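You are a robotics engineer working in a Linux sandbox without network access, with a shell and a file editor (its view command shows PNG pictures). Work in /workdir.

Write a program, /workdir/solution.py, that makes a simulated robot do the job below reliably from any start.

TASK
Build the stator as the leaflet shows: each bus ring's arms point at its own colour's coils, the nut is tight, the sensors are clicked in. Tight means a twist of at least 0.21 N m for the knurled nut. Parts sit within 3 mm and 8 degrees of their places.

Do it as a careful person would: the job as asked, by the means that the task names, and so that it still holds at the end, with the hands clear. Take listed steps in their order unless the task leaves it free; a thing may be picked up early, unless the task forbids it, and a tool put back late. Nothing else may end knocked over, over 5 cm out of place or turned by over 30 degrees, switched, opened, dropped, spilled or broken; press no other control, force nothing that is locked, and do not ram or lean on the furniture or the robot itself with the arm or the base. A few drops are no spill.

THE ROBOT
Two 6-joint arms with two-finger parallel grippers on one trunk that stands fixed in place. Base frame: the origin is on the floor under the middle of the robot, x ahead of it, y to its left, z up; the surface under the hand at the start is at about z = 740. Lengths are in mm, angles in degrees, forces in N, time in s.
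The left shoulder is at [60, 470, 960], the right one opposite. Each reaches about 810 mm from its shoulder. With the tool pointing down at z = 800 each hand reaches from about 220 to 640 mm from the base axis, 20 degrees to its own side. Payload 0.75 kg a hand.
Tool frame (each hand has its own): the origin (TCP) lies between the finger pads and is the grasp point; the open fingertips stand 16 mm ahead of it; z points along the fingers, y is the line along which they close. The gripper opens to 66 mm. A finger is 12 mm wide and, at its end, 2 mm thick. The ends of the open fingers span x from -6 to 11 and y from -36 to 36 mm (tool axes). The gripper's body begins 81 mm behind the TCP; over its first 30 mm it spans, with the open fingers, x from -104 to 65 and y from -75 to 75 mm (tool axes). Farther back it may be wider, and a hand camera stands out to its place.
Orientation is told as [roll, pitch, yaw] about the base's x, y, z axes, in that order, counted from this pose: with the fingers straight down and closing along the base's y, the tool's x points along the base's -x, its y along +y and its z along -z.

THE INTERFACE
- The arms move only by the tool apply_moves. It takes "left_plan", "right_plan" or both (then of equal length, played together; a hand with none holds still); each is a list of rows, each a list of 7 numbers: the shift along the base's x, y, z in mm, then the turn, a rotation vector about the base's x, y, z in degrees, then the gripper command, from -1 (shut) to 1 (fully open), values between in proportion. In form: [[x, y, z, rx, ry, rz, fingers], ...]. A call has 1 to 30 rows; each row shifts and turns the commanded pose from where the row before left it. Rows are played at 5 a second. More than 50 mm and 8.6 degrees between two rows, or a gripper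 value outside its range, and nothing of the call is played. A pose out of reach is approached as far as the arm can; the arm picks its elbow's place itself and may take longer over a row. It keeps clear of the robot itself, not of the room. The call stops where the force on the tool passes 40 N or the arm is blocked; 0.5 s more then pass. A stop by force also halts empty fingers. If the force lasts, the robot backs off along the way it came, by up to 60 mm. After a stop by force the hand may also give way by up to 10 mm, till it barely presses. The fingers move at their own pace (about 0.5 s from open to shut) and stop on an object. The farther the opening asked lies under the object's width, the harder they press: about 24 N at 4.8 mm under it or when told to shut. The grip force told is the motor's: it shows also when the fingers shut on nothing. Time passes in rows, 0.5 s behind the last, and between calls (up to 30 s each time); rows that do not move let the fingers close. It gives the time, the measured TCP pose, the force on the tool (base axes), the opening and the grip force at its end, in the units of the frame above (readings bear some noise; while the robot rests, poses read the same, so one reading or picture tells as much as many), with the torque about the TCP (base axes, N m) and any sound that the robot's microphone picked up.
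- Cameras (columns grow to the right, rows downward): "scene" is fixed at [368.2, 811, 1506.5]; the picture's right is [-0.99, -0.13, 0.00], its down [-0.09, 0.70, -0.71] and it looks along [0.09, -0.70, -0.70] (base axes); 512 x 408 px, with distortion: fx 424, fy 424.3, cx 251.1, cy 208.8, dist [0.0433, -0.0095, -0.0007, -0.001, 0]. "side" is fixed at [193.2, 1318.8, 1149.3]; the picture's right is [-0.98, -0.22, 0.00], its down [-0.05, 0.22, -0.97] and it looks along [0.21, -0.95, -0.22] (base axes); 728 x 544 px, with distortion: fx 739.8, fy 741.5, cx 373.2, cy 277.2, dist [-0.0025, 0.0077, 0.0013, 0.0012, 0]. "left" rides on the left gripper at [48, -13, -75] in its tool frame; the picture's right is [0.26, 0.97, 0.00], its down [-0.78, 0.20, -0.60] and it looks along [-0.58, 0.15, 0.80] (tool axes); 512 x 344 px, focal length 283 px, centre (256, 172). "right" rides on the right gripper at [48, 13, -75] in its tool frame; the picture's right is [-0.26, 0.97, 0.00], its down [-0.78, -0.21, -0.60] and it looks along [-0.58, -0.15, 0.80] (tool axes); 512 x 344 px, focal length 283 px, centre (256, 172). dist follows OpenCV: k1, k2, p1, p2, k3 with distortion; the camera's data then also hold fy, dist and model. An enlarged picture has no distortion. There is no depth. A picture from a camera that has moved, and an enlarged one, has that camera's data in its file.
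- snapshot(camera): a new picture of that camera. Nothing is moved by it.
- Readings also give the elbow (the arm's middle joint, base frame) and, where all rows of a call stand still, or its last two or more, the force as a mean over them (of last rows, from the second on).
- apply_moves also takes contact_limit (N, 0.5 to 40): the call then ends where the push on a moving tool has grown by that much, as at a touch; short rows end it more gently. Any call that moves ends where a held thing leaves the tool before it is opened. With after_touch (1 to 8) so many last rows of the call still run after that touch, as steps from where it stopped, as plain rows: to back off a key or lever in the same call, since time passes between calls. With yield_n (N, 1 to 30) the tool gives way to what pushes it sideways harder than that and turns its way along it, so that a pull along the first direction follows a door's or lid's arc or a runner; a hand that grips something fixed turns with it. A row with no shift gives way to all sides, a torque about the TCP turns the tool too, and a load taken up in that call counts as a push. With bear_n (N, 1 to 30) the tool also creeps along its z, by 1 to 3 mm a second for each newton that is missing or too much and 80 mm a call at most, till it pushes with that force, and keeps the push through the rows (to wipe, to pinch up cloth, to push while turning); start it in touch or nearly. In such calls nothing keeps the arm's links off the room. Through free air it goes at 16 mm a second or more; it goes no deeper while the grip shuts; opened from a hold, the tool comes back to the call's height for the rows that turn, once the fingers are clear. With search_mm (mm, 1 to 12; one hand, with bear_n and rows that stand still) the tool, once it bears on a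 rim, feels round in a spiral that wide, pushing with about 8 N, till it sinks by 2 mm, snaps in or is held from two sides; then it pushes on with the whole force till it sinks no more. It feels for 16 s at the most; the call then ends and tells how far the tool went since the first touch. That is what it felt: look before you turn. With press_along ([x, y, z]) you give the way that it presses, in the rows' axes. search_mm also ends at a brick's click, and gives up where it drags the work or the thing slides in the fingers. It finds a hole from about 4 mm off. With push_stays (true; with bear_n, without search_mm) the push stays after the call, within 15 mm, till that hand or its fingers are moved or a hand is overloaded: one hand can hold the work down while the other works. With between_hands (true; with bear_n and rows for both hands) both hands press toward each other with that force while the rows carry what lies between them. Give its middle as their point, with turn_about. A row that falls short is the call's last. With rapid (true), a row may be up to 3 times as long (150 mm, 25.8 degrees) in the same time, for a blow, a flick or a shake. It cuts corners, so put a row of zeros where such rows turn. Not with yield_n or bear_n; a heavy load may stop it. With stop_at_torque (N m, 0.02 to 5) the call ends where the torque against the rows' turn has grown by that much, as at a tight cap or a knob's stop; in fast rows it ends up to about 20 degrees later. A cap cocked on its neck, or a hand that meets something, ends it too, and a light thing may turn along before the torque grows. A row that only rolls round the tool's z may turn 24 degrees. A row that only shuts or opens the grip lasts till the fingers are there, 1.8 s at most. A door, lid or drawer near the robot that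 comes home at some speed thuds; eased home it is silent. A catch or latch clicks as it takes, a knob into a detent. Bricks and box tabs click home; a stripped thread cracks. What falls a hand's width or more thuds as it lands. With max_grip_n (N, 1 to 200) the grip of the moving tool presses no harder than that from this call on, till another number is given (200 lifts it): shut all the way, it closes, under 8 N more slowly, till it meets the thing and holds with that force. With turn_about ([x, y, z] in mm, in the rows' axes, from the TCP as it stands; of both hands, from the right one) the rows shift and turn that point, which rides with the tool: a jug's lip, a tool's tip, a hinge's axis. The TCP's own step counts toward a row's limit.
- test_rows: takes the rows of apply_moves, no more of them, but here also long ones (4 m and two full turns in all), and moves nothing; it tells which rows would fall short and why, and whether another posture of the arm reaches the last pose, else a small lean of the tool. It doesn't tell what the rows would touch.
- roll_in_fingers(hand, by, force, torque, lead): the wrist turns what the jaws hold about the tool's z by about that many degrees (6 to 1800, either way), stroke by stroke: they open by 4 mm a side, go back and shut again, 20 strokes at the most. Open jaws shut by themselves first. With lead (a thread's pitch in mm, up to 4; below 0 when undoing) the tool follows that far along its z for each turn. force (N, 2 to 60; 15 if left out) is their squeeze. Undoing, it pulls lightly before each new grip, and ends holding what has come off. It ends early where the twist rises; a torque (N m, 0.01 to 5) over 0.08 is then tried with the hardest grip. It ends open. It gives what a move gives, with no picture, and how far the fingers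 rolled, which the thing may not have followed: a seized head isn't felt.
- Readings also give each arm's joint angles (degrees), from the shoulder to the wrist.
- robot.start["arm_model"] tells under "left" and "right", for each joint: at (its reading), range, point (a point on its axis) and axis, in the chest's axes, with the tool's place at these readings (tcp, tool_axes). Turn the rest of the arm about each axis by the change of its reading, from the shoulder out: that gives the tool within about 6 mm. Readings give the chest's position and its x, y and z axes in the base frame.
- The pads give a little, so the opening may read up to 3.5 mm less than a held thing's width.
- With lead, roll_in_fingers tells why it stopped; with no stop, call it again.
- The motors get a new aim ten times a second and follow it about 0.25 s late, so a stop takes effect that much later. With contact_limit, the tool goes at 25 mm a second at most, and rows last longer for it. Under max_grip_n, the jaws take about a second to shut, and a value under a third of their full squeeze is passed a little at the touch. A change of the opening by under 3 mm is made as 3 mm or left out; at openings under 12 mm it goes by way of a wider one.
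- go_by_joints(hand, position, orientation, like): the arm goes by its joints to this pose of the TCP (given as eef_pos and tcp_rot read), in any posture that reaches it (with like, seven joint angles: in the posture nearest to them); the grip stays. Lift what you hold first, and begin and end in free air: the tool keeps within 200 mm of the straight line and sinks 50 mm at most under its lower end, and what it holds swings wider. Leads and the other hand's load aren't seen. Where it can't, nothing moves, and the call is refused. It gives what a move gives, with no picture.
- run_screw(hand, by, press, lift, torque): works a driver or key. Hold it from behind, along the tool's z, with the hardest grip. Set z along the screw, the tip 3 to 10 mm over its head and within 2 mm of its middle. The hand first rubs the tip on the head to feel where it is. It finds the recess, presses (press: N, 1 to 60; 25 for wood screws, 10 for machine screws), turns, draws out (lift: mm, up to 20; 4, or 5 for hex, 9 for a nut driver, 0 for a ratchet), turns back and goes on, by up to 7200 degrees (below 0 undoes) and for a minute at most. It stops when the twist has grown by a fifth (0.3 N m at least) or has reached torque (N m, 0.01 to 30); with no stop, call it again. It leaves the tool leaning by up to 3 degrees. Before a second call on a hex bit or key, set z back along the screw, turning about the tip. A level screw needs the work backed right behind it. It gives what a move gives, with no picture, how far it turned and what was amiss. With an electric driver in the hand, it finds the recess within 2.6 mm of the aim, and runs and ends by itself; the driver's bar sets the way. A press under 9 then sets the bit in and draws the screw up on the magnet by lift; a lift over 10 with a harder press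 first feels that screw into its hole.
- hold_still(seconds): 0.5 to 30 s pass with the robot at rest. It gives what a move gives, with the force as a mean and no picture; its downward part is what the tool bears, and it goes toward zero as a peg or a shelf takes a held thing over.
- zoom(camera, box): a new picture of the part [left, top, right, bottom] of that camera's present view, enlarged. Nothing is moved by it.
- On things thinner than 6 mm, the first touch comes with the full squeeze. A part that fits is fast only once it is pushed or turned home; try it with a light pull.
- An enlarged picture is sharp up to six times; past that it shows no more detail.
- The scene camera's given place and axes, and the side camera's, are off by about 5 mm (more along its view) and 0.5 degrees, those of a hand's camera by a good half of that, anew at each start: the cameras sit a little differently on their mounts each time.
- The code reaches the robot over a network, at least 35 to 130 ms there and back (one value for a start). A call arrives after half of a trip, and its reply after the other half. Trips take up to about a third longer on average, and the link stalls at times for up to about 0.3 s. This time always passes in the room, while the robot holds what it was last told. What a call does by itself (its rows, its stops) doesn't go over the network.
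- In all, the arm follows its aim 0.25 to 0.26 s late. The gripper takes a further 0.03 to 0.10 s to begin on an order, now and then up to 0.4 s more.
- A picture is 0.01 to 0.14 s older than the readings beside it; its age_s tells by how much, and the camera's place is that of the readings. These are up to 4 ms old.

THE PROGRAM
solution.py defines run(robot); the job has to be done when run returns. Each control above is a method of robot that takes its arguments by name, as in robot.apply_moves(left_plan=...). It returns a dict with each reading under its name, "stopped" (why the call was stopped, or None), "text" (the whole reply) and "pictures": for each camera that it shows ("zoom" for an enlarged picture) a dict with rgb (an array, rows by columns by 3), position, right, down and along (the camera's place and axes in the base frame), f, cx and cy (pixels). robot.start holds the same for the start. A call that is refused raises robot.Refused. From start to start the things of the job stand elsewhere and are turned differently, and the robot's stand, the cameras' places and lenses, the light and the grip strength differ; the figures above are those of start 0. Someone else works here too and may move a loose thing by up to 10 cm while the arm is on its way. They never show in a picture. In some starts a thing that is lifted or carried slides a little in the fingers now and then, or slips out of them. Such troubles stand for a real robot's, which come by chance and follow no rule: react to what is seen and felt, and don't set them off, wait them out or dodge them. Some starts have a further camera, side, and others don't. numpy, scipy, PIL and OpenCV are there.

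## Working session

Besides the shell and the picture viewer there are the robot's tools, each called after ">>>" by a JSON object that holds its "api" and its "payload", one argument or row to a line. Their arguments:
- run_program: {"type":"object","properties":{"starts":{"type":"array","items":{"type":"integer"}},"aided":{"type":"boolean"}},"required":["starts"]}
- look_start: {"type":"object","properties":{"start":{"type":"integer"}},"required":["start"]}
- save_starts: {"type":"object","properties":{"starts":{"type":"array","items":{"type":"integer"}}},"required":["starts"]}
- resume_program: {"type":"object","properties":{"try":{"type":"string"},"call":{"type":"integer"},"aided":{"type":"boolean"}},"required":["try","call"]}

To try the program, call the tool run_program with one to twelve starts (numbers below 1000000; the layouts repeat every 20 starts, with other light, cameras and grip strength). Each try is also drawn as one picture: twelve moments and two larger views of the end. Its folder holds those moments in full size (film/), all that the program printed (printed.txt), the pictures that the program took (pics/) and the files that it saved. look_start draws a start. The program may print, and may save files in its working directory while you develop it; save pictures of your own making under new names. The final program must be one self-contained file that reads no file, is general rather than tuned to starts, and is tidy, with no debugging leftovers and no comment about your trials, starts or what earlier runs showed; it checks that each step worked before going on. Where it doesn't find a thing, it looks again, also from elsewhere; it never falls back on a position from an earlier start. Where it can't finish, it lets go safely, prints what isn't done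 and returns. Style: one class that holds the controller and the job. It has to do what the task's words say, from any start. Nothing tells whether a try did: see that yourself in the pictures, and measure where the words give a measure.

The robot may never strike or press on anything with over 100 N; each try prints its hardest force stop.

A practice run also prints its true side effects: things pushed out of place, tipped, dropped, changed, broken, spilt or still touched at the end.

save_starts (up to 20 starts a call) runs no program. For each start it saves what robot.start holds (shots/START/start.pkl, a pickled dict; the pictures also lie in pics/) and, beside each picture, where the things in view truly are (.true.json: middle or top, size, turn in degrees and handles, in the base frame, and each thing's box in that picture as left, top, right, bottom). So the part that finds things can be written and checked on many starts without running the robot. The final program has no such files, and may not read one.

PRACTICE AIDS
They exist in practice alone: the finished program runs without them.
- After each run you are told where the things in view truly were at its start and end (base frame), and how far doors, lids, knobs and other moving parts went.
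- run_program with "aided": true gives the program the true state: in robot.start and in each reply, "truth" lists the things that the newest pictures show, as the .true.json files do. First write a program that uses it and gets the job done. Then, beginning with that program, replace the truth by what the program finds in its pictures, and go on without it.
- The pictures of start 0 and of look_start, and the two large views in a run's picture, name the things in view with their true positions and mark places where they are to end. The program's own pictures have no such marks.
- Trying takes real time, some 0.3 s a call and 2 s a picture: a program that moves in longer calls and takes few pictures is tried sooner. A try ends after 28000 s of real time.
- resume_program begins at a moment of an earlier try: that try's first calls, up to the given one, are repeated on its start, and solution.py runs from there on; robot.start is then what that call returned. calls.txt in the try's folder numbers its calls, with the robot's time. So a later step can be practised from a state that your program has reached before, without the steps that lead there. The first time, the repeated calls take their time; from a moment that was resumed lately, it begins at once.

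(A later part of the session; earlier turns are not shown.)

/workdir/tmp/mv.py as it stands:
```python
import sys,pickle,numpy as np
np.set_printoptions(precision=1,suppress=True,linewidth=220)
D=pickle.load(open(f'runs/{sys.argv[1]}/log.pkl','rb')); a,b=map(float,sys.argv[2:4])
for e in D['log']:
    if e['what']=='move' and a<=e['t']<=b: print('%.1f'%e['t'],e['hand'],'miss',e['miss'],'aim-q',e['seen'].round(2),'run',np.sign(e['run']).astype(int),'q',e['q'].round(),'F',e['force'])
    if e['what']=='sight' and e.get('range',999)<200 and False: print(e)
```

```bash
cd /workdir && grep -a "HOP\|TROUBLE" runs/037_start113/out.txt | awk '$1+0>900' | cut -c1-150 | head -12; sed -n 100,126p runs/037_start113/out.txt | cut -c1-180; sed -n 378,400p runs/037_start113/out.txt | cut -c1-180;  python3 tmp/mv.py 037_start113 165 172; python3 tmp/mv.py 037_start113 195 207
```

```text
1060.3 HOP sensor#8 [ 639. -111.  745.] right cost 2.19 grasp 55 15.8 29.8 tilt 50 -> (array([460.,  60., 740.]), 'up 1.0')
1096.1 HOP sensor#8 [459.  61. 740.] left cost 0.00 grasp 5 15.8 29.8 tilt 0 -> ('seat', array([112., -40.,  13.]))
1128.1 HOP sensor#32 [ 533. -177.  745.] right cost 4.45 grasp 71 33.9 47.9 tilt 2 -> (array([ 488., -195.,  745.]), 'up 0.0')
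1172.6 HOP sensor#32 [ 488. -195.  745.] right cost 2.10 grasp 52 15.8 29.8 tilt 30 -> (array([360., -20., 740.]), 'up 1.0')
1202.3 HOP sensor#32 [360. -21. 740.] left cost 0.00 grasp 16 15.8 29.8 tilt 0 -> ('seat', array([112.,   0.,  13.]))
1251.0 HOP sensor#35 [590. -48. 745.] right cost 8.04 grasp 167 37 51 tilt 30 -> (array([537.,  20., 745.]), 'up 0.0')
1411.3   TROUBLE no sensor is found
1543.0   TROUBLE no sensor is found
1683.2   TROUBLE no sensor is found
1794.8 HOP sensor#56 [581. -53. 745.] right cost 9.84 grasp 580 37 45 tilt 30 -> (array([537.,  20., 745.]), 'up 0.0')
1964.9   TROUBLE no sensor is found
2060.1   TROUBLE no sensor is found
 154.2   view 20 left tip [481.1  10.6 791.6] seen 2 missing []
 159.1     shut left red coil#1 42 41.2 [1.7 0.8 0.1 0.1 0.2 0.1]
 165.4     grip 21 red coil#1 0.71 235 [ 0.6 -1.  -0.6 -0.9 -1.1  1.3]
 165.4   view 21 left tip [301.8 161.1 772.3] seen 1 missing []
 170.1   STOP left tip [306.8 153.7 770.8] F [-2.4, 1.3, 0.0] T [-0.19, -0.27, 0.02] q [-44.   45.   86.  -17.6  62.1 143.3] open 41.2 in stator [174.7  82.8  30.8]
 171.6   TROUBLE stopped in row 7 (left hand): the force on the tool passed its limit at 40 N (the readings are from after the stop); the commanded pose is now the measured one
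 172.8 call 87
 176.4     grip 22 red coil#1 0.74 232 [ 0.1 -1.   1.3 -2.6  0.5 -0.2]
 176.4   view 22 left tip [337.2 -78.1 771.6] seen 1 missing []
 178.6     down red coil#1 1 [-0.3 -0.7  1.1  0.  -0.  -0.3]
 181.5 call 94
 181.5 HOP red coil#0 [482. -65. 740.] right cost 1.89 grasp 13 42 56 tilt 30 -> (array([300., 160., 740.]), 'up 1.0')
 191.7     sight 23 red coil#0 0.80 218 [-0.5  1.3 -0.3 -0.1 -0.2 -0.5] 2
 191.7     discover 23 [562. -45.] sensor dark 0.54
 191.7   view 23 right tip [479.4 -83.5 786.9] seen 8 missing [('coil', 'blue')]
 196.1     shut right red coil#0 42 41.2 [-1.6  0.4  0.6 -0.6  0.  -0.1]
 201.2     grip 24 red coil#0 0.84 233 [ 0.1  1.4 -0.6 -0.4 -1.5 -1.6]
 201.2     discover 24 [308. 153.] coil blue 0.36
 201.2   view 24 right tip [296.2 164.7 776.1] seen 5 missing [('coil', 'blue')]
 206.0     down red coil#0 1 [-0.1  7.8 23.7  2.  -0.9  0.5]
 206.0   TROUBLE the part does not get down to the bench
 207.3 call 108
 210.4     grip 25 red coil#0 0.71 225 [ 1.   3.4 -1.7 -0.3  0.6  1.5]
 210.4   view 25 right tip [481.1  59.7 775.4] seen 3 missing [('coil', 'blue')]
 212.9     down red coil#0 1 [-2.1  0.5 -1.1 -0.1  0.3  0.1]
 213.9     down red coil#0 5 [-1.3  1.2  2.5  0.   0.1  0.2]
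 216.8 call 116
 634.4     pocket 75 0 0.89 {'mat': 0.71, 'dark': 0.29}
 634.4     pocket 75 36 0.93 {'mat': 0.14, 'dark': 0.86}
 634.4   view 75 left tip [479.5 239.7 851.3] seen 5 missing [('sensor', None)]
 637.3     aligned washer#14 [-0.1 -0.7 -0.1  0.  -0.  -0. ]
 638.3     press 94.8 5 0 -4.0 [-0.8 -0.2 -4.   0.2  0.3 -0.1] [0.6, -2.0, 3.0]
 639.4     press 79.8 4 0 -3.2 [-0.7  0.1 -3.2  0.3  0.3 -0.3] [2.6, -0.6, 3.0]
 640.4     press 70.0 5 0 0.2 [-0.5  0.1  0.2  0.3  0.2 -0.2] [-2.8, 1.0, 8.8]
 643.8     sight 76 stator#9 0.64 1943 [ 0.1  0.2  0.   0.   0.1 -0. ] 2
 643.8     pocket 76 0 0.99 {}
 643.8     pocket 76 36 0.93 {'mat': 0.18, 'dark': 0.82}
 643.8   view 76 left tip [479.9 239.3 843.5] seen 3 missing [('washer', None), ('sensor', None)]
 643.8     seated 76 washer#14 0.76 151 [ 0.5 -0.6  0.6  0.1  0.   0.2] 0.24
 643.8     discover 76 [480. 240.] washer pale -0.47 washer pale -0.02 tumbled [474. 248. 829.] up [0.2 0.  1. ]
 643.8   TROUBLE the washer is not seen on its seat
 649.9     discover 77 [687. 347.] washer pale -0.11 washer pale 0.39 tumbled [657. 348. 758.] up [ 0.8 -0.   0.7]
 649.9     discover 77 [603. 145.] sensor dark 0.03 sensor dark -0.04 tumbled [614. 149. 759.] up [0.9 0.5 0. ]
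 649.9   view 77 left tip [422.1 260.6 938.8] seen 4 missing [('sensor', None)]
 657.4     discover 78 [592. 138.] sensor dark -0.01 sensor dark -0.03 tumbled [599. 148. 757.] up [0.6 0.8 0.1]
 657.4   view 78 left tip [358.3 173.6 940.3] seen 2 missing [('sensor', None)]
 663.2     discover 79 [398. 301.] sensor dark -0.27 sensor dark -0.03 tumbled [368. 299. 757.] up [ 0.  -1.   0.2]
 663.2   view 79 left tip [355.9 299.5 941.1] seen 3 missing [('sensor', None)]
 667.6   view 80 left tip [425.4 259.4 940.2] seen 2 missing [('sensor', None)]
 671.8     discover 81 [347. 273.] sensor dark -0.06 sensor dark 0.09 tumbled [339. 273. 756.] up [ 0.8 -0.3  0.5]
165.4 left miss [ 0.6  0.5 -0.5  0.3 -0.1  0. ] aim-q [-0.1 -0.2  0.2 -0.4  0.1  0.4] run [-1  1  1 -1  1  1] q [-44.  45.  87. -18.  64. 143.] F [0.8, 0.9, 5.5]
167.2 left miss [ 4.7 -5.9 17.8 -1.4 -0.7  0.4] aim-q [-0.3  1.9 -0.2  0.6 -1.5  0.3] run [-1  1 -1  1 -1  1] q [-44.  45.  86. -17.  63. 143.] F [-8.7, 9.7, 31.8]
168.1 left miss [ 4.9 -6.1 17.7 -1.4 -0.8  0.4] aim-q [-0.3  2.   0.8  0.5 -1.4  0.3] run [-1  1  1  1 -1  1] q [-44.  45.  86. -17.  63. 143.] F [-0.4, 2.7, 37.2]
197.1 right miss [-1.7 -2.  -2.6 -0.4  0.3 -0.2] aim-q [-0.1 -2.4 -0.3  0.1  0.4  0. ] run [-1 -1  1 -1  1  1] q [ 33.  58.  64.  43.  44. -78.] F [8.7, 6.2, -6.5]
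201.2 right miss [-4.7  1.7 -0.5 -0.3 -0.1  0.6] aim-q [-0.1 -2.9  0.5  0.3 -0.8  0. ] run [ 1 -1  1 -1 -1  1] q [ 64.  70.  38.  24.  43. -35.] F [7.3, 13.4, -6.7]
202.8 right miss [ 0.5  8.6 18.8  2.  -0.9  0.2] aim-q [-0.5  0.6 -0.2  0.  -0.1  0.2] run [-1  1 -1  1 -1 -1] q [ 63.  71.  37.  29.  42. -40.] F [-5.5, -9.9, 13.4]
203.8 right miss [ 0.5  8.6 18.6  2.2 -1.   0.4] aim-q [-0.4  0.7  0.4 -0.5  0.9  0.8] run [-1  1  1 -1  1  1] q [ 63.  71.  37.  29.  42. -40.] F [0.1, 3.2, 11.9]
206.0 right miss [-0.1  7.8 23.7  2.  -0.9  0.5] aim-q [-0.4  1.3  0.2 -0.2  0.3  0.5] run [-1  1  1 -1  1  1] q [ 63.  71.  37.  29.  42. -40.] F [-4.9, -10.0, 19.6]
```

```bash
cd /workdir; ls; wc -l dev/*.py; grep -n "take_stock" -n dev/*.py
```

```text
build.py
dev
pics
runs
shots
solution.py
start0
tmp
    72 dev/arm.py
    40 dev/base0.py
   433 dev/cls_job.py
   153 dev/cls_move.py
   145 dev/cls_plan.py
   484 dev/cls_see.py
    82 dev/ctl0.py
   148 dev/devmain.py
    41 dev/exp1.py
    29 dev/exp2.py
    19 dev/exp3.py
    17 dev/exp4.py
    18 dev/exp5.py
    86 dev/exp6.py
    43 dev/exp7.py
    23 dev/kin.py
     2 dev/main.py
   128 dev/models.py
    24 dev/partsp.py
    36 dev/pfit.py
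   145 dev/plan.py
   108 dev/see.py
    20 dev/statorp.py
    23 dev/util.py
   313 dev/vis.py
  2632 total
dev/cls_see.py:288:    def take_stock(self, view):
dev/cls_see.py:393:        self.take_stock(view)
```

```bash
cd /workdir; cat dev/cls_see.py
```

```text
from plan import *  # dev


class StatorBuilder:
    """Drives both arms, keeps track of what lies where, and builds the stator."""

    def __init__(self, robot):
        self.robot = robot
        start = robot.start
        self.arms = {hand: arm_geometry(start["arm_model"][hand], start["chest position"]) for hand in HANDS}
        self.sounds = ""
        self.take(start)
        self.command = dict(self.read)
        self.aim = dict(self.joints)
        self.opening = {hand: 66.0 for hand in HANDS}
        self.lead = {hand: np.zeros((2, 6)) for hand in HANDS}
        views = {hand: make_view(start["pictures"][hand]) for hand in HANDS}
        self.lenses = {hand: {key: views[hand][key] for key in ("f", "centre", "free")} for hand in HANDS}
        self.told = {hand: inv(self.read[hand]) @ views[hand]["pose"] for hand in HANDS}
        self.mounts = {hand: inv(TIP) @ self.told[hand] for hand in HANDS}
        self.mats = {hand: np.array([125.0, 137.0, 126.0]) for hand in HANDS}
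        self.last_sighted = dict(self.joints)
        self.spans = {hand: np.arange(24) + 24 * k for k, hand in enumerate(HANDS)}
        self.state = np.zeros(48)
        self.covariance = np.diag(np.tile(np.r_[ERROR_SPREAD, SLACK_SPREAD], 2) ** 2)
        self.things, self.stator, self.held = [], None, None
        self.refuted, self.misses, self.pulls = [], 0, 0
        self.unsearched = self.ground_near((470, 80), 330)
        self.mat_votes, self.pale_votes = np.zeros(MAP_SIZE), np.zeros(MAP_SIZE)
        self.bench, self.backdrop = np.zeros(MAP_SIZE, bool), np.zeros(MAP_SIZE, np.float32)
        self.parked = {hand: True for hand in HANDS}
        self.chance = np.random.default_rng(0)

    def take(self, reply):
        """Takes in the readings of a reply."""
        self.reply = reply
        self.sounds += reply.get("heard") or ""
        turns = {hand: Rotation.from_euler("xyz", reply[hand + "_tcp_rot"], degrees=True) for hand in HANDS}
        self.read = {hand: pose(reply[hand + "_eef_pos"], turns[hand].as_matrix() @ DOWN) for hand in HANDS}
        self.joints = {hand: inverse(self.arms[hand], self.read[hand]) for hand in HANDS}

    # ---- Where the hands and the things truly are

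    def corrections(self, hand, errors=None):
        errors = self.state[self.spans[hand]] if errors is None else errors
        shoulder = self.arms[hand][0]
        return (pose(shoulder + errors[6:9], errors[9:12]) @ pose(-shoulder), errors[:6] + errors[18:],
                TIP @ pose(errors[12:15], errors[15:18]))

    def tip(self, hand, joints=None, errors=None):
        """The pose of the middle between the fingertips."""
        base, offsets, tool = self.corrections(hand, errors)
        return base @ forward(self.arms[hand], (self.joints[hand] if joints is None else joints) + offsets) @ tool

    def joints_for(self, hand, tip):
        base, offsets, tool = self.corrections(hand)
        return inverse(self.arms[hand], inv(base) @ tip @ inv(tool)) - offsets

    def camera(self, view, errors=None):
        return self.tip(view["hand"], view["joints"], errors) @ self.mounts[view["hand"]]

    def place_of(self, thing):
        if thing is self.held:
            return self.tip(thing.hand) @ thing.grip
        if thing.seat is not None:
            return self.place_of(self.stator) @ thing.seat
        x, y, yaw = self.state[thing.span]
        return flat(x, y, TABLE, yaw) @ thing.rest

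    def middle_of(self, thing):
        return carry(self.place_of(thing), MIDDLES[thing.kind])

    def add_thing(self, kind, colour, place, rest):
        thing = SimpleNamespace(number=len(self.state), kind=kind, colour=colour, seat=None, goal=None, match=0.0,
                                doubtful=False, failures=0.0, drives=0, span=len(self.state) + np.arange(3))
        self.state, self.covariance = np.pad(self.state, (0, 3)), np.pad(self.covariance, (0, 3))
        self.things.append(thing)
        self.set_place(thing, place, rest)
        return thing

    def set_place(self, thing, place, rest, spread=8.0):
        """Enters where a thing lies. Without a rest, it has tumbled and may lean anyhow."""
        thing.tumbled = rest is None
        thing.rest = pose(-np.r_[place[:2, 3], TABLE]) @ place if thing.tumbled else rest
        ground = place @ inv(thing.rest)
        self.state[thing.span] = [*ground[:2, 3], yaw_of(ground)]
        self.covariance[thing.span] = self.covariance[:, thing.span] = 0
        self.covariance[thing.span, thing.span] = spread ** 2

    def expect(self, view, thing):
        """A thing's pose in a view, its covariance, and how that pose goes with the filter's state."""
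        span, place = self.spans[view["hand"]], self.place_of(thing)
        frame = inv(self.camera(view)) @ place
        rates = np.zeros((6, len(self.state)))
        for index, nudge in zip(span[:18], np.eye(24)):
            rates[:, index] = offset(frame, inv(self.camera(view, self.state[span] + 0.1 * nudge)) @ place) / 0.1
        rates[:, span[18:]] = rates[:, span[:6]]
        ground = place @ inv(thing.rest)
        for index, nudge in zip(thing.span, (pose((0.1, 0, 0)) @ ground, pose((0, 0.1, 0)) @ ground,
                                             ground @ flat(0, 0, 0, 0.1))):
            rates[:, index] = offset(place, nudge @ thing.rest) / 0.1
        own = SHAPE_SPREAD * (1 if thing is self.stator else [1.5, 1.5, 2, 5, 5, 5]) + 4 * thing.tumbled
        return frame, rates @ self.covariance @ rates.T + np.diag(own ** 2), rates

    def shape_of(self, thing):
        parts = [moved(part.seat, SHAPES[part.kind]) for part in self.things if part.seat is not None]
        return join(SHAPES["stator"], *parts) if thing.kind == "stator" else SHAPES[thing.kind]

    def sight(self, view, thing):
        """Fits a known thing in a view and learns from it. Gives how well it matched, 0 if not at all."""
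        frame, spread, rates = self.expect(view, thing)
        shape = self.shape_of(thing)
        doubt = np.sqrt(np.trace(spread[:3, :3])) * view["f"] / max(np.linalg.norm(frame[:3, 3]), 50)
        guess = slide_search(view, shape, frame, 4 + 2.5 * doubt)[1]
        fit = marked(view, thing.kind, fit_edges(view, shape, guess, 4 * spread, anchor=frame))
        change, weight = offset(frame, fit["pose"]), np.linalg.inv(spread)
        self.note("sight", view, thing, fit, change, change @ weight @ change)  # log
        if fit["match"] < GOOD_MATCH[thing.kind] or fit["count"] < 25 or change @ weight @ change > 60:
            return 0.0
        gain = self.covariance @ rates.T @ weight
        self.state = self.state + gain @ change
        self.covariance = self.covariance - gain @ (spread - np.linalg.inv(fit["info"] / 4 + weight)) @ gain.T
        if thing.tumbled:
            self.set_place(thing, self.camera(view) @ fit["pose"], None, 2.0)
        view["seen"].append(thing)
        thing.match = fit["match"]
        return fit["match"]

    # ---- Looking

    def picture(self, hand):
        view = make_view(self.robot.snapshot(camera=hand)["pictures"][hand])
        self.joints[hand] = inverse(self.arms[hand], view["pose"] @ inv(self.told[hand]))
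        view.update(hand=hand, joints=self.joints[hand], opening=self.reply[hand + "_opening"], seen=[])
        return view

    def prepare(self, view):
        """Masks the fingers, sorts the colours, and lets the filter forget the slack of the last posture."""
        hand = view["hand"]
        for hull in finger_hulls(view["opening"]):
            view["free"][silhouette(view, carry(inv(self.mounts[hand]), hull), 4)] = 0
        pixels = np.argwhere(view["free"][::4, ::4])[:, ::-1] * 4.0
        ground = on_level(view, self.camera(view), pixels, TABLE)
        bare = (np.abs(ground[:, :2] - (465, 100)) < (175, 450)).all(1) | self.bench[cells(ground)]
        bare &= self.heights()[cells(ground)] < 1
        if self.stator:
            bare &= np.linalg.norm(ground - self.place_of(self.stator)[:3, 3], axis=1) > 150
        if bare.sum() > 300:
            self.mats[hand] = np.median(lookup(view["image"], pixels[bare]), 0)
        view["paint"] = paint(view, self.mats[hand])
        slack = self.spans[hand][18:]
        kept = np.exp(-np.abs(view["joints"] - self.last_sighted[hand]).max() / 12)
        self.state[slack] *= kept
        self.covariance[slack] *= kept
        self.covariance[:, slack] *= kept
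        self.covariance[slack, slack] += (1 - kept ** 2) * SLACK_SPREAD ** 2
        self.last_sighted[hand] = view["joints"]
        return view

    def calibrate_mount(self, hand, views):
        """Finds the camera's true place from where it sees the hand's own fingertips."""
        guess, shifts = inv(self.mounts[hand]), []
        for view in views:
            outline = finger_outline(view["opening"])
            tries = [slide_search(view, outline, raised(guess, depth), 50) for depth in range(-18, 19, 2)]
            frame = max(tries, key=lambda one: one[0])[1]
            fit = fit_edges(view, outline, frame, [8, 8, 8, 0.3, 0.3, 0.3], anchor=guess)
            shifts.append((fit["match"], offset(fit["pose"], guess)[:3]))
            del view["layers"]
        best = sorted(shifts, key=lambda shift: -shift[0])[:3]
        self.note("mount", hand, shifts)  # log
        self.mounts[hand] = pose(np.median([shift for _, shift in best], 0)) @ self.mounts[hand]

    def best_pose(self, view, kind, spot, rests):
        """Tries these ways for a part to rest on the bench near a spot. Gives score, colour, place and rest."""
        camera, shape, results = self.camera(view), SHAPES[kind], []
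        pixel, height = project(view, carry(inv(camera), spot)), 1 + self.doubt(view["hand"])
        reach = (30 if kind == "holder" else 14) * view["f"] / np.linalg.norm(spot - camera[:3, 3])
        widths = (6, 4, *SHARP) if reach > 20 else SHARP
        for rest in rests:
            x, y, _ = on_level(view, camera, pixel, TABLE + 0.7 * carry(rest, CORES[kind])[:, 2].max())
            tries = [slide_search(view, shape, inv(camera) @ flat(x, y, TABLE, yaw) @ rest, reach)
                     for yaw in range(0, PERIODS[kind] if rest[2, 2] > 0.9 else 360, 15)]
            turn = np.kron(np.eye(2), rest[:3, :3])
            spread = turn.T @ np.diag(np.square([6, 6, height, 0.7, 0.7, 10])) @ turn
            for _, frame in sorted(tries, key=lambda one: -one[0] - marks(view, kind, one[1]))[:3]:
                fit = fit_edges(view, shape, inv(camera) @ rested(camera, frame, rest), spread, widths)
                results.append((*likeness(view, kind, fit, True), rested(camera, fit["pose"], rest), rest))
        return max(results, key=lambda result: result[0])

    def tumbled_pose(self, view, kind, spot):
        """Like best_pose, for a part that may have fallen anyhow, also onto other things."""
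        camera, shape, results = self.camera(view), SHAPES[kind], []
        pixel, half = project(view, carry(inv(camera), spot)), 4 + MIDDLES[kind].max() / 2
        ray = np.array([on_level(view, camera, pixel, TABLE + level) for level in np.arange(90 + half, half - 1, -3)])
        itself = [thing for thing in self.loose() if np.linalg.norm(self.middle_of(thing) - ray, axis=1).min() < 20]
        support = grown(self.heights(*itself), 6)
        under = support[cells(ray)] + TABLE + half + 0.1 >= ray[:, 2]
        middle = ray[np.argmax(under & (ray[:, 2] < camera[2, 3] - 30))]
        reach, sight = 18 * view["f"] / np.linalg.norm(middle - camera[:3, 3]), middle - camera[:3, 3]
        tries = [slide_search(view, shape, inv(camera) @ flat(*middle, yaw) @ lean, reach)
                 for lean in LEANS[kind] for yaw in range(0, 360, 18)]
        for _, frame in sorted(tries, key=lambda one: -one[0])[:30]:
            for _ in range(2):
                fit = fit_edges(view, shape, frame, [5, 5, 5, 10, 10, 10], SHARP)
                frame = fit["pose"]
            (score, colour), place = likeness(view, kind, fit, False), camera @ frame
            sunk = max(TABLE - carry(place, CORNERS[kind])[:, 2].min(), 0)
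            rise = sunk - max(clearance(support, place[None], CORNERS[kind])[0], 0)
            results.append((score - ODD_PENALTY - abs(rise) / 100, colour, pose(sight * rise / sight[2]) @ place, None))
        return max(results, key=lambda result: result[0])

    def doubt(self, hand):
        """How far the height of a hand may be off."""
        span, joints = self.spans[hand], self.last_sighted[hand]
        rates = [self.tip(hand, joints, self.state[span] + nudge)[2, 3] for nudge in np.eye(24)]
        rates = np.array(rates) - self.tip(hand, joints)[2, 3]
        return float(np.sqrt(rates @ self.covariance[np.ix_(span, span)] @ rates))

    def find_stator(self, view):
        """Seeks the round back iron anywhere in a view, and tells its turn by the pale sensor tab."""
        camera, shape, best = self.camera(view), SHAPES["stator"], {"match": 0.0}
        for x, y in disc_centres(view, camera, 91, TABLE + 10):
            tries = [slide_search(view, shape, inv(camera) @ flat(x, y, TABLE, yaw), 12) for yaw in range(0, 30, 5)]
            frame = max(tries, key=lambda one: one[0])[1]
            fit = fit_edges(view, shape, frame, [8, 8, 8, 2, 2, 5], widths=(5, 4, 3, 2, 1.4, 1, 0.7))
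            if fit["count"] > 250 and fit["match"] > best["match"]:
                best = fit
        if best["match"] < 0.4:
            return
        tab = np.array([[x, y, 12.8] for x in (97, 123) for y in (-52, -20, 20, 52)])
        frames = [best["pose"] @ flat(0, 0, 0, 30 * k) for k in range(12)]
        pixels = np.array([project(view, carry(frame, tab)) for frame in frames])
        colours = lookup(view["paint"].astype(np.float32), pixels.round())
        votes = np.where(is_free(view, pixels), 1.0 * (colours == PAINTS.index("pale"))
                         - (colours == PAINTS.index("mat")), 0).sum(1)
        frame = frames[np.argmax(votes)]
        self.note("stator", view, best, votes)  # log
        if votes.max() >= 3 and votes.max() >= np.sort(votes)[-2] + 2:
            place = rested(camera, frame, UPRIGHT)
            if self.stator:
                self.set_place(self.stator, place, UPRIGHT)
            else:
                self.stator = self.add_thing("stator", None, place, UPRIGHT)
            self.sight(view, self.stator)

    def outline(self, view, thing, margin=3):
        return silhouette(view, carry(inv(self.camera(view)) @ self.place_of(thing), CORNERS[thing.kind]), margin)

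    def check_grip(self, view):
        """Measures how the held part sits in the fingers, and hides it from further searches."""
        thing, to_camera = self.held, inv(self.mounts[view["hand"]])
        turn = np.kron(np.eye(2), thing.grip[:3, :3])
        spread, fits = turn.T @ np.diag(np.square([4, 1, 4, 2, 10, 5])) @ turn, []
        for tilt in (0, -12, 12):
            frame = to_camera @ pose(turn=(0, tilt, 0)) @ thing.grip
            guess = slide_search(view, SHAPES[thing.kind], frame, 15)[1]
            fits.append(marked(view, thing.kind, fit_edges(view, SHAPES[thing.kind], guess, spread, anchor=frame)))
        fit = max(fits, key=lambda one: one["match"] - 0.05 * (one is not fits[0]))
        self.note("grip", view, thing, fit, offset(thing.grip, inv(to_camera) @ fit["pose"]))  # log
        if fit["match"] > GOOD_MATCH[thing.kind] - 0.1:
            thing.grip = inv(to_camera) @ fit["pose"]
            view["seen"].append(thing)
        view["free"][self.outline(view, thing, 4)] = 0
        view.pop("layers", None)

    def check_stator(self, view):
        if self.stator:
            frame = inv(self.camera(view)) @ self.place_of(self.stator)
            if len(edge_points(view, SHAPES["stator"], frame)[0]) > 80 and self.sight(view, self.stator):
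                return
        self.find_stator(view)

    def check_pockets(self, view, holder):
        """Looks for the white dots of sensors that stand in the holder."""
        for along in (-36, 0, 36):
            place = self.place_of(holder) @ flat(along, 0, 0, 90) @ POCKET
            if any(np.linalg.norm((self.place_of(thing) - place)[:2, 3]) < 12 for thing in self.loose()):
                continue
            frame = inv(self.camera(view)) @ place
            shown, inside, _, _ = appearance(view, "sensor", frame)
            dot = silhouette(view, carry(frame, np.c_[ngon(4, 8), np.full(8, 33.9)]))
            if shown > 0.7:  # log
                self.note("pocket", view, along, inside["dark"], paint_shares(view, dot))  # log
            if shown > 0.7 and inside["dark"] > 0.6 and 0.12 < paint_shares(view, dot)["pale"] < 0.7:
                self.sight(view, self.add_thing("sensor", None, place, POCKET))

    def take_stock(self, view):
        """Checks the things that a view should show, and adds those that it shows besides."""
        camera = self.camera(view)
        known, unmatched = np.zeros(view["free"].shape, bool), []
        for thing in self.things:
            if thing is self.stator or thing.seat is not None:
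                known |= self.outline(view, thing)
        for thing in [thing for thing in self.things if thing.seat is None and thing not in (self.stator, self.held)]:
            shown, inside, _, _ = appearance(view, thing.kind, inv(camera) @ self.place_of(thing))
            match = self.sight(view, thing) if shown > 0.5 else None
            if match == 0 and shown > 0.7 and inside["mat"] > 0.6:
                self.forget(thing)
            elif match == 0 and np.linalg.norm(self.middle_of(thing) - camera[:3, 3]) < 300:
                unmatched.append(thing)
            elif match and match < SURE_MATCH and shown > 0.7 and thing.kind == "coil":
                self.discover(view, ["coil"], self.middle_of(thing))
            if match and thing.kind == "holder":
                self.check_pockets(view, thing)
            if shown > 0 and match != 0:
                known |= self.outline(view, thing)
        for colour in ("red", "yellow", "blue", "pale", "dark"):
            for spot, area in patches(view, camera, colour, known):
                kinds = [kind for kind, (shades, low, high) in LOOKS.items() if colour in shades and low < area < high]
                if kinds:
                    self.discover(view, kinds, spot)
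        for holder, sensor in product([thing for thing in self.things if thing.kind == "holder"], self.loose("sensor")):
            x, y, _ = np.abs(carry(inv(self.place_of(holder)), self.middle_of(sensor)))
            astray = sensor is not self.held and sensor.rest is not POCKET and not sensor.tumbled
            if x < 65 and y < 17 and astray and sensor in self.things:
                self.things.remove(sensor)
        for thing in unmatched:
            if thing in self.things and self.surplus(thing.kind, thing.colour) > 0:
                self.forget(thing)
        view["known"] = known

    def discover(self, view, kinds, spot, fallen=False):
        """Enters the part that lies at a spot, in place of any that was thought to lie there and fits worse."""
        found = [(kind, *self.best_pose(view, kind, spot, (RESTS if fallen else USUAL_RESTS)[kind])) for kind in kinds]
        if fallen and found[0][1] < SURE_MATCH - ODD_PENALTY:
            found.append((kinds[0], *self.tumbled_pose(view, kinds[0], spot)))
        kind, score, colour, place, rest = max(found, key=lambda one: one[1])
        self.note("discover", view, spot, found)  # log
        colour, middle = colour if kind in ("coil", "ring") else None, carry(place, MIDDLES[kind])
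        near = [thing for thing in self.things if thing not in (self.stator, self.held)
                and np.linalg.norm(self.middle_of(thing) - middle) < (26 if rest is None and thing.seat is None else 18)
                and (rest is not None or (thing.kind, thing.colour) == (kind, colour))]
        doubtful = fallen and score < SURE_MATCH and np.linalg.norm((place - self.camera(view))[:3, 3]) > 220
        rivals = [thing.match + 0.03 if thing.kind == kind and apart(kind, place, self.place_of(thing)) > 3 else np.inf
                  for thing in near if thing in view["seen"]]
        if any(thing.seat is not None for thing in near) or score < max([0.3 if doubtful else 0.42] + rivals):
            return
        self.things = [thing for thing in self.things if thing not in near]
        thing = self.add_thing(kind, colour, place, rest)
        thing.doubtful = doubtful
        if self.sight(view, thing) and kind == "holder":
            self.check_pockets(view, thing)

    def hunt(self, view):
        """Looks for the missing parts by their colours, however and on whatever they lie."""
        camera = self.camera(view)
        for kind, colour in self.missing():
            for shade in [colour] if colour else LOOKS.get(kind, [()])[0]:
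                known = np.zeros(view["free"].shape, bool)
                for thing in self.things:
                    if thing is self.stator:
                        for piece in STATOR_PIECES.get(shade, []):
                            known |= silhouette(view, carry(inv(camera) @ self.place_of(thing), piece), 2)
                    elif shade in ([thing.colour] if thing.colour else LOOKS[thing.kind][0]):
                        known |= self.outline(view, thing, 2)
                spots = [spot for spot, area in patches(view, camera, shade, known, whole=shade == "dark")
                         if 0.6 * LOOKS[kind][1] < area < 1.3 * LOOKS[kind][2] and self.backdrop[cells(spot)] < 40
                         and sum(np.linalg.norm(spot[:2] - other) < 25 for other in self.refuted) < 3]
                for spot in spots[:3]:
                    if (kind, colour) in self.missing():
                        self.discover(view, [kind], spot, fallen=True)

    def chart(self, view):
        """Maps the bench mat and the leaflet or wall that rises behind it. What seemed a part off the mat is none."""
        view["free"][view["known"]] = 0
        for votes, colour in ((self.mat_votes, "mat"), (self.pale_votes, "pale")):
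            share, shown = from_above(view, self.camera(view), np.float32(view["paint"] == PAINTS.index(colour)), TABLE)
            votes += share * shown
        mat = (self.mat_votes > 0.7).astype(np.uint8)
        tall = cv2.morphologyEx(np.uint8(self.pale_votes > 3 * self.mat_votes + 0.5), cv2.MORPH_CLOSE, np.ones((9, 9)))
        tall = cv2.morphologyEx(tall, cv2.MORPH_OPEN, np.ones((20, 40)))
        behind = np.maximum.accumulate((tall > 0) & (np.cumsum(mat, 0) > 60), 0)
        self.backdrop = np.minimum(2.2 * CELL * np.cumsum(behind, 0), 300).astype(np.float32)
        mat = cv2.morphologyEx(mat, cv2.MORPH_OPEN, np.ones((5, 5)))
        astray = np.pad((grown(mat, 40) == 0)[1:-1, 1:-1], 1, constant_values=True) | (self.backdrop > 40)
        if self.stator:
            astray &= np.linalg.norm(MAP_POINTS - self.place_of(self.stator)[:2, 3], axis=2) > 135
        for thing in self.loose():
            if thing is not self.held and thing.match < SURE_MATCH and astray[cells(self.middle_of(thing))]:
                self.things.remove(thing)
        mat[(self.heights() > 0) & (PLATFORM == 0)] = 1
        self.bench = (cv2.morphologyEx(mat, cv2.MORPH_CLOSE, np.ones((40, 40))) > 0) & ~behind

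    def study(self, view, hunt=False):
        """Learns all that a view has to tell."""
        self.prepare(view)
        if self.held:
            self.check_grip(view)
        self.check_stator(view)
        if hunt:
            self.hunt(view)
        self.take_stock(view)
        self.note("view", view)  # log
        return view

    def look(self, hand):
        return self.study(self.picture(hand))

    def outlooks(self, hand):
        """Poses for looking over the bench, each with the ground that it shows."""
        view = dict(self.lenses[hand], free=self.lenses[hand]["free"].copy())
        for hull in finger_hulls(66):
            view["free"][silhouette(view, carry(inv(self.mounts[hand]), hull), 4)] = 0
        view["free"] = cv2.erode(view["free"], np.ones((35, 35)), borderValue=0)
        ground = np.dstack([MAP_POINTS, np.full(MAP_SIZE, TABLE)])[::10, ::10]
        side = 1 if hand == "right" else -1
        for heading, out, turn, pitch in product(range(-30, 76, 15), (260, 340, 420, 490), (-45, 0, 45), (-18, 0)):
            x, y, _ = self.arms[hand][0] + rot((0, 0, side * heading)) @ (out, 0, 0)
            tip = tool_pose((x, y, TABLE + 200), side * heading + turn, pitch)
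            if x > 200 and np.isfinite(self.strain(hand, tip)):
                seen = carry(inv(tip @ self.mounts[hand]), ground)
                near = (seen[..., 2] > 0) & (np.linalg.norm(seen, axis=2) < 460)
                yield hand, tip, is_free(view, project(view, seen)) & near

    def scan(self, hands=HANDS):
        """Takes the picture that shows most of the unsearched ground, and strikes that ground off."""
        hand, tip, shown = max((outlook for hand in hands for outlook in self.outlooks(hand)),
                               key=lambda one: self.unsearched[one[2]].sum() * (0.85 if self.parked[one[0]] else 1))
        self.unsearched[shown] *= 0.08
        self.opening[hand] = 66.0
        self.travel(hand, tip, 30.0)
        return self.picture(hand)

    def ground_near(self, middle, spread):
        within = (self.ranges(SPOTS).min(0) < 740) & (SPOTS[..., 0] > BENCH_EDGE)
        return np.exp(-0.5 * ((SPOTS - middle) ** 2).sum(2) / spread ** 2) * within

    def suspect(self, spot):
        """Makes the search go on round a spot, and from there outward."""
        near, far = (self.ground_near(spot[:2], spread) for spread in (90, 400))
        self.unsearched = 0.3 * self.unsearched + near + 0.01 * far

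    def forget(self, thing):
        """Gives up knowing where a thing lies."""
        if not thing.doubtful:
            self.suspect(self.middle_of(thing))
        self.things.remove(thing)

    def ranges(self, spots):
        """How far these spots lie from each shoulder."""
        return np.array([np.linalg.norm(spots - self.arms[hand][0][:2], axis=-1) for hand in HANDS])

    def surplus(self, kind, colour):
        """How many more things of a kind are known than the job takes."""
        known = sum((thing.kind, thing.colour) == (kind, colour) for thing in self.things)
        return known - NEEDED.get((kind, colour), 1)

    def missing(self):
        return [sort for sort in NEEDED if self.surplus(*sort) < 0]

    def survey(self):
        """Looks over the whole bench with both hands' cameras."""
        for hand in HANDS:
            self.go_to(hand, inverse(self.arms[hand], tool_pose(PARK[hand], 0)))
        views = [self.scan([hand]) for hand in HANDS for _ in range(4)]
        for hand in HANDS:
            self.calibrate_mount(hand, [view for view in views if view["hand"] == hand])
        for view in sorted(views, key=lambda view: -len(disc_centres(view, self.camera(view), 91, TABLE + 10))):
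            self.chart(self.study(view))
        if self.missing():
            self.search()

    def inspect(self, thing):
        """Looks at a part anew from close by, each time from another side."""
        middle, points = self.middle_of(thing), np.vstack([BODY, finger_points(66)])
        tips = np.array([tool_pose(middle, yaw, pitch) @ pose((0, 0, -60))
                         for yaw in range(0, 360, 30) for pitch in range(-30, 46, 15)])
        costs = self.chance.random((2, len(tips))) + [self.strain(hand, tips) for hand in HANDS] + tips[:, 2, 2]
        costs[:, clearance(grown(self.heights(), 14), tips, points) < 12] = np.inf
        side, best = np.unravel_index(np.argmin(costs), costs.shape)
        self.forget(thing)
        self.refuted.append(middle[:2])
        if np.isfinite(costs.min()):
            self.opening[HANDS[side]] = 66.0
            self.travel(HANDS[side], tips[best], 25.0)
            self.discover(self.look(HANDS[side]), [thing.kind], middle, fallen=True)

    def search(self):
        """Looks over the likeliest ground, picture by picture, until nothing is missing."""
        for _ in range(10):
            self.chart(self.study(self.scan(), hunt=True))
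            if not self.missing():
                break
```

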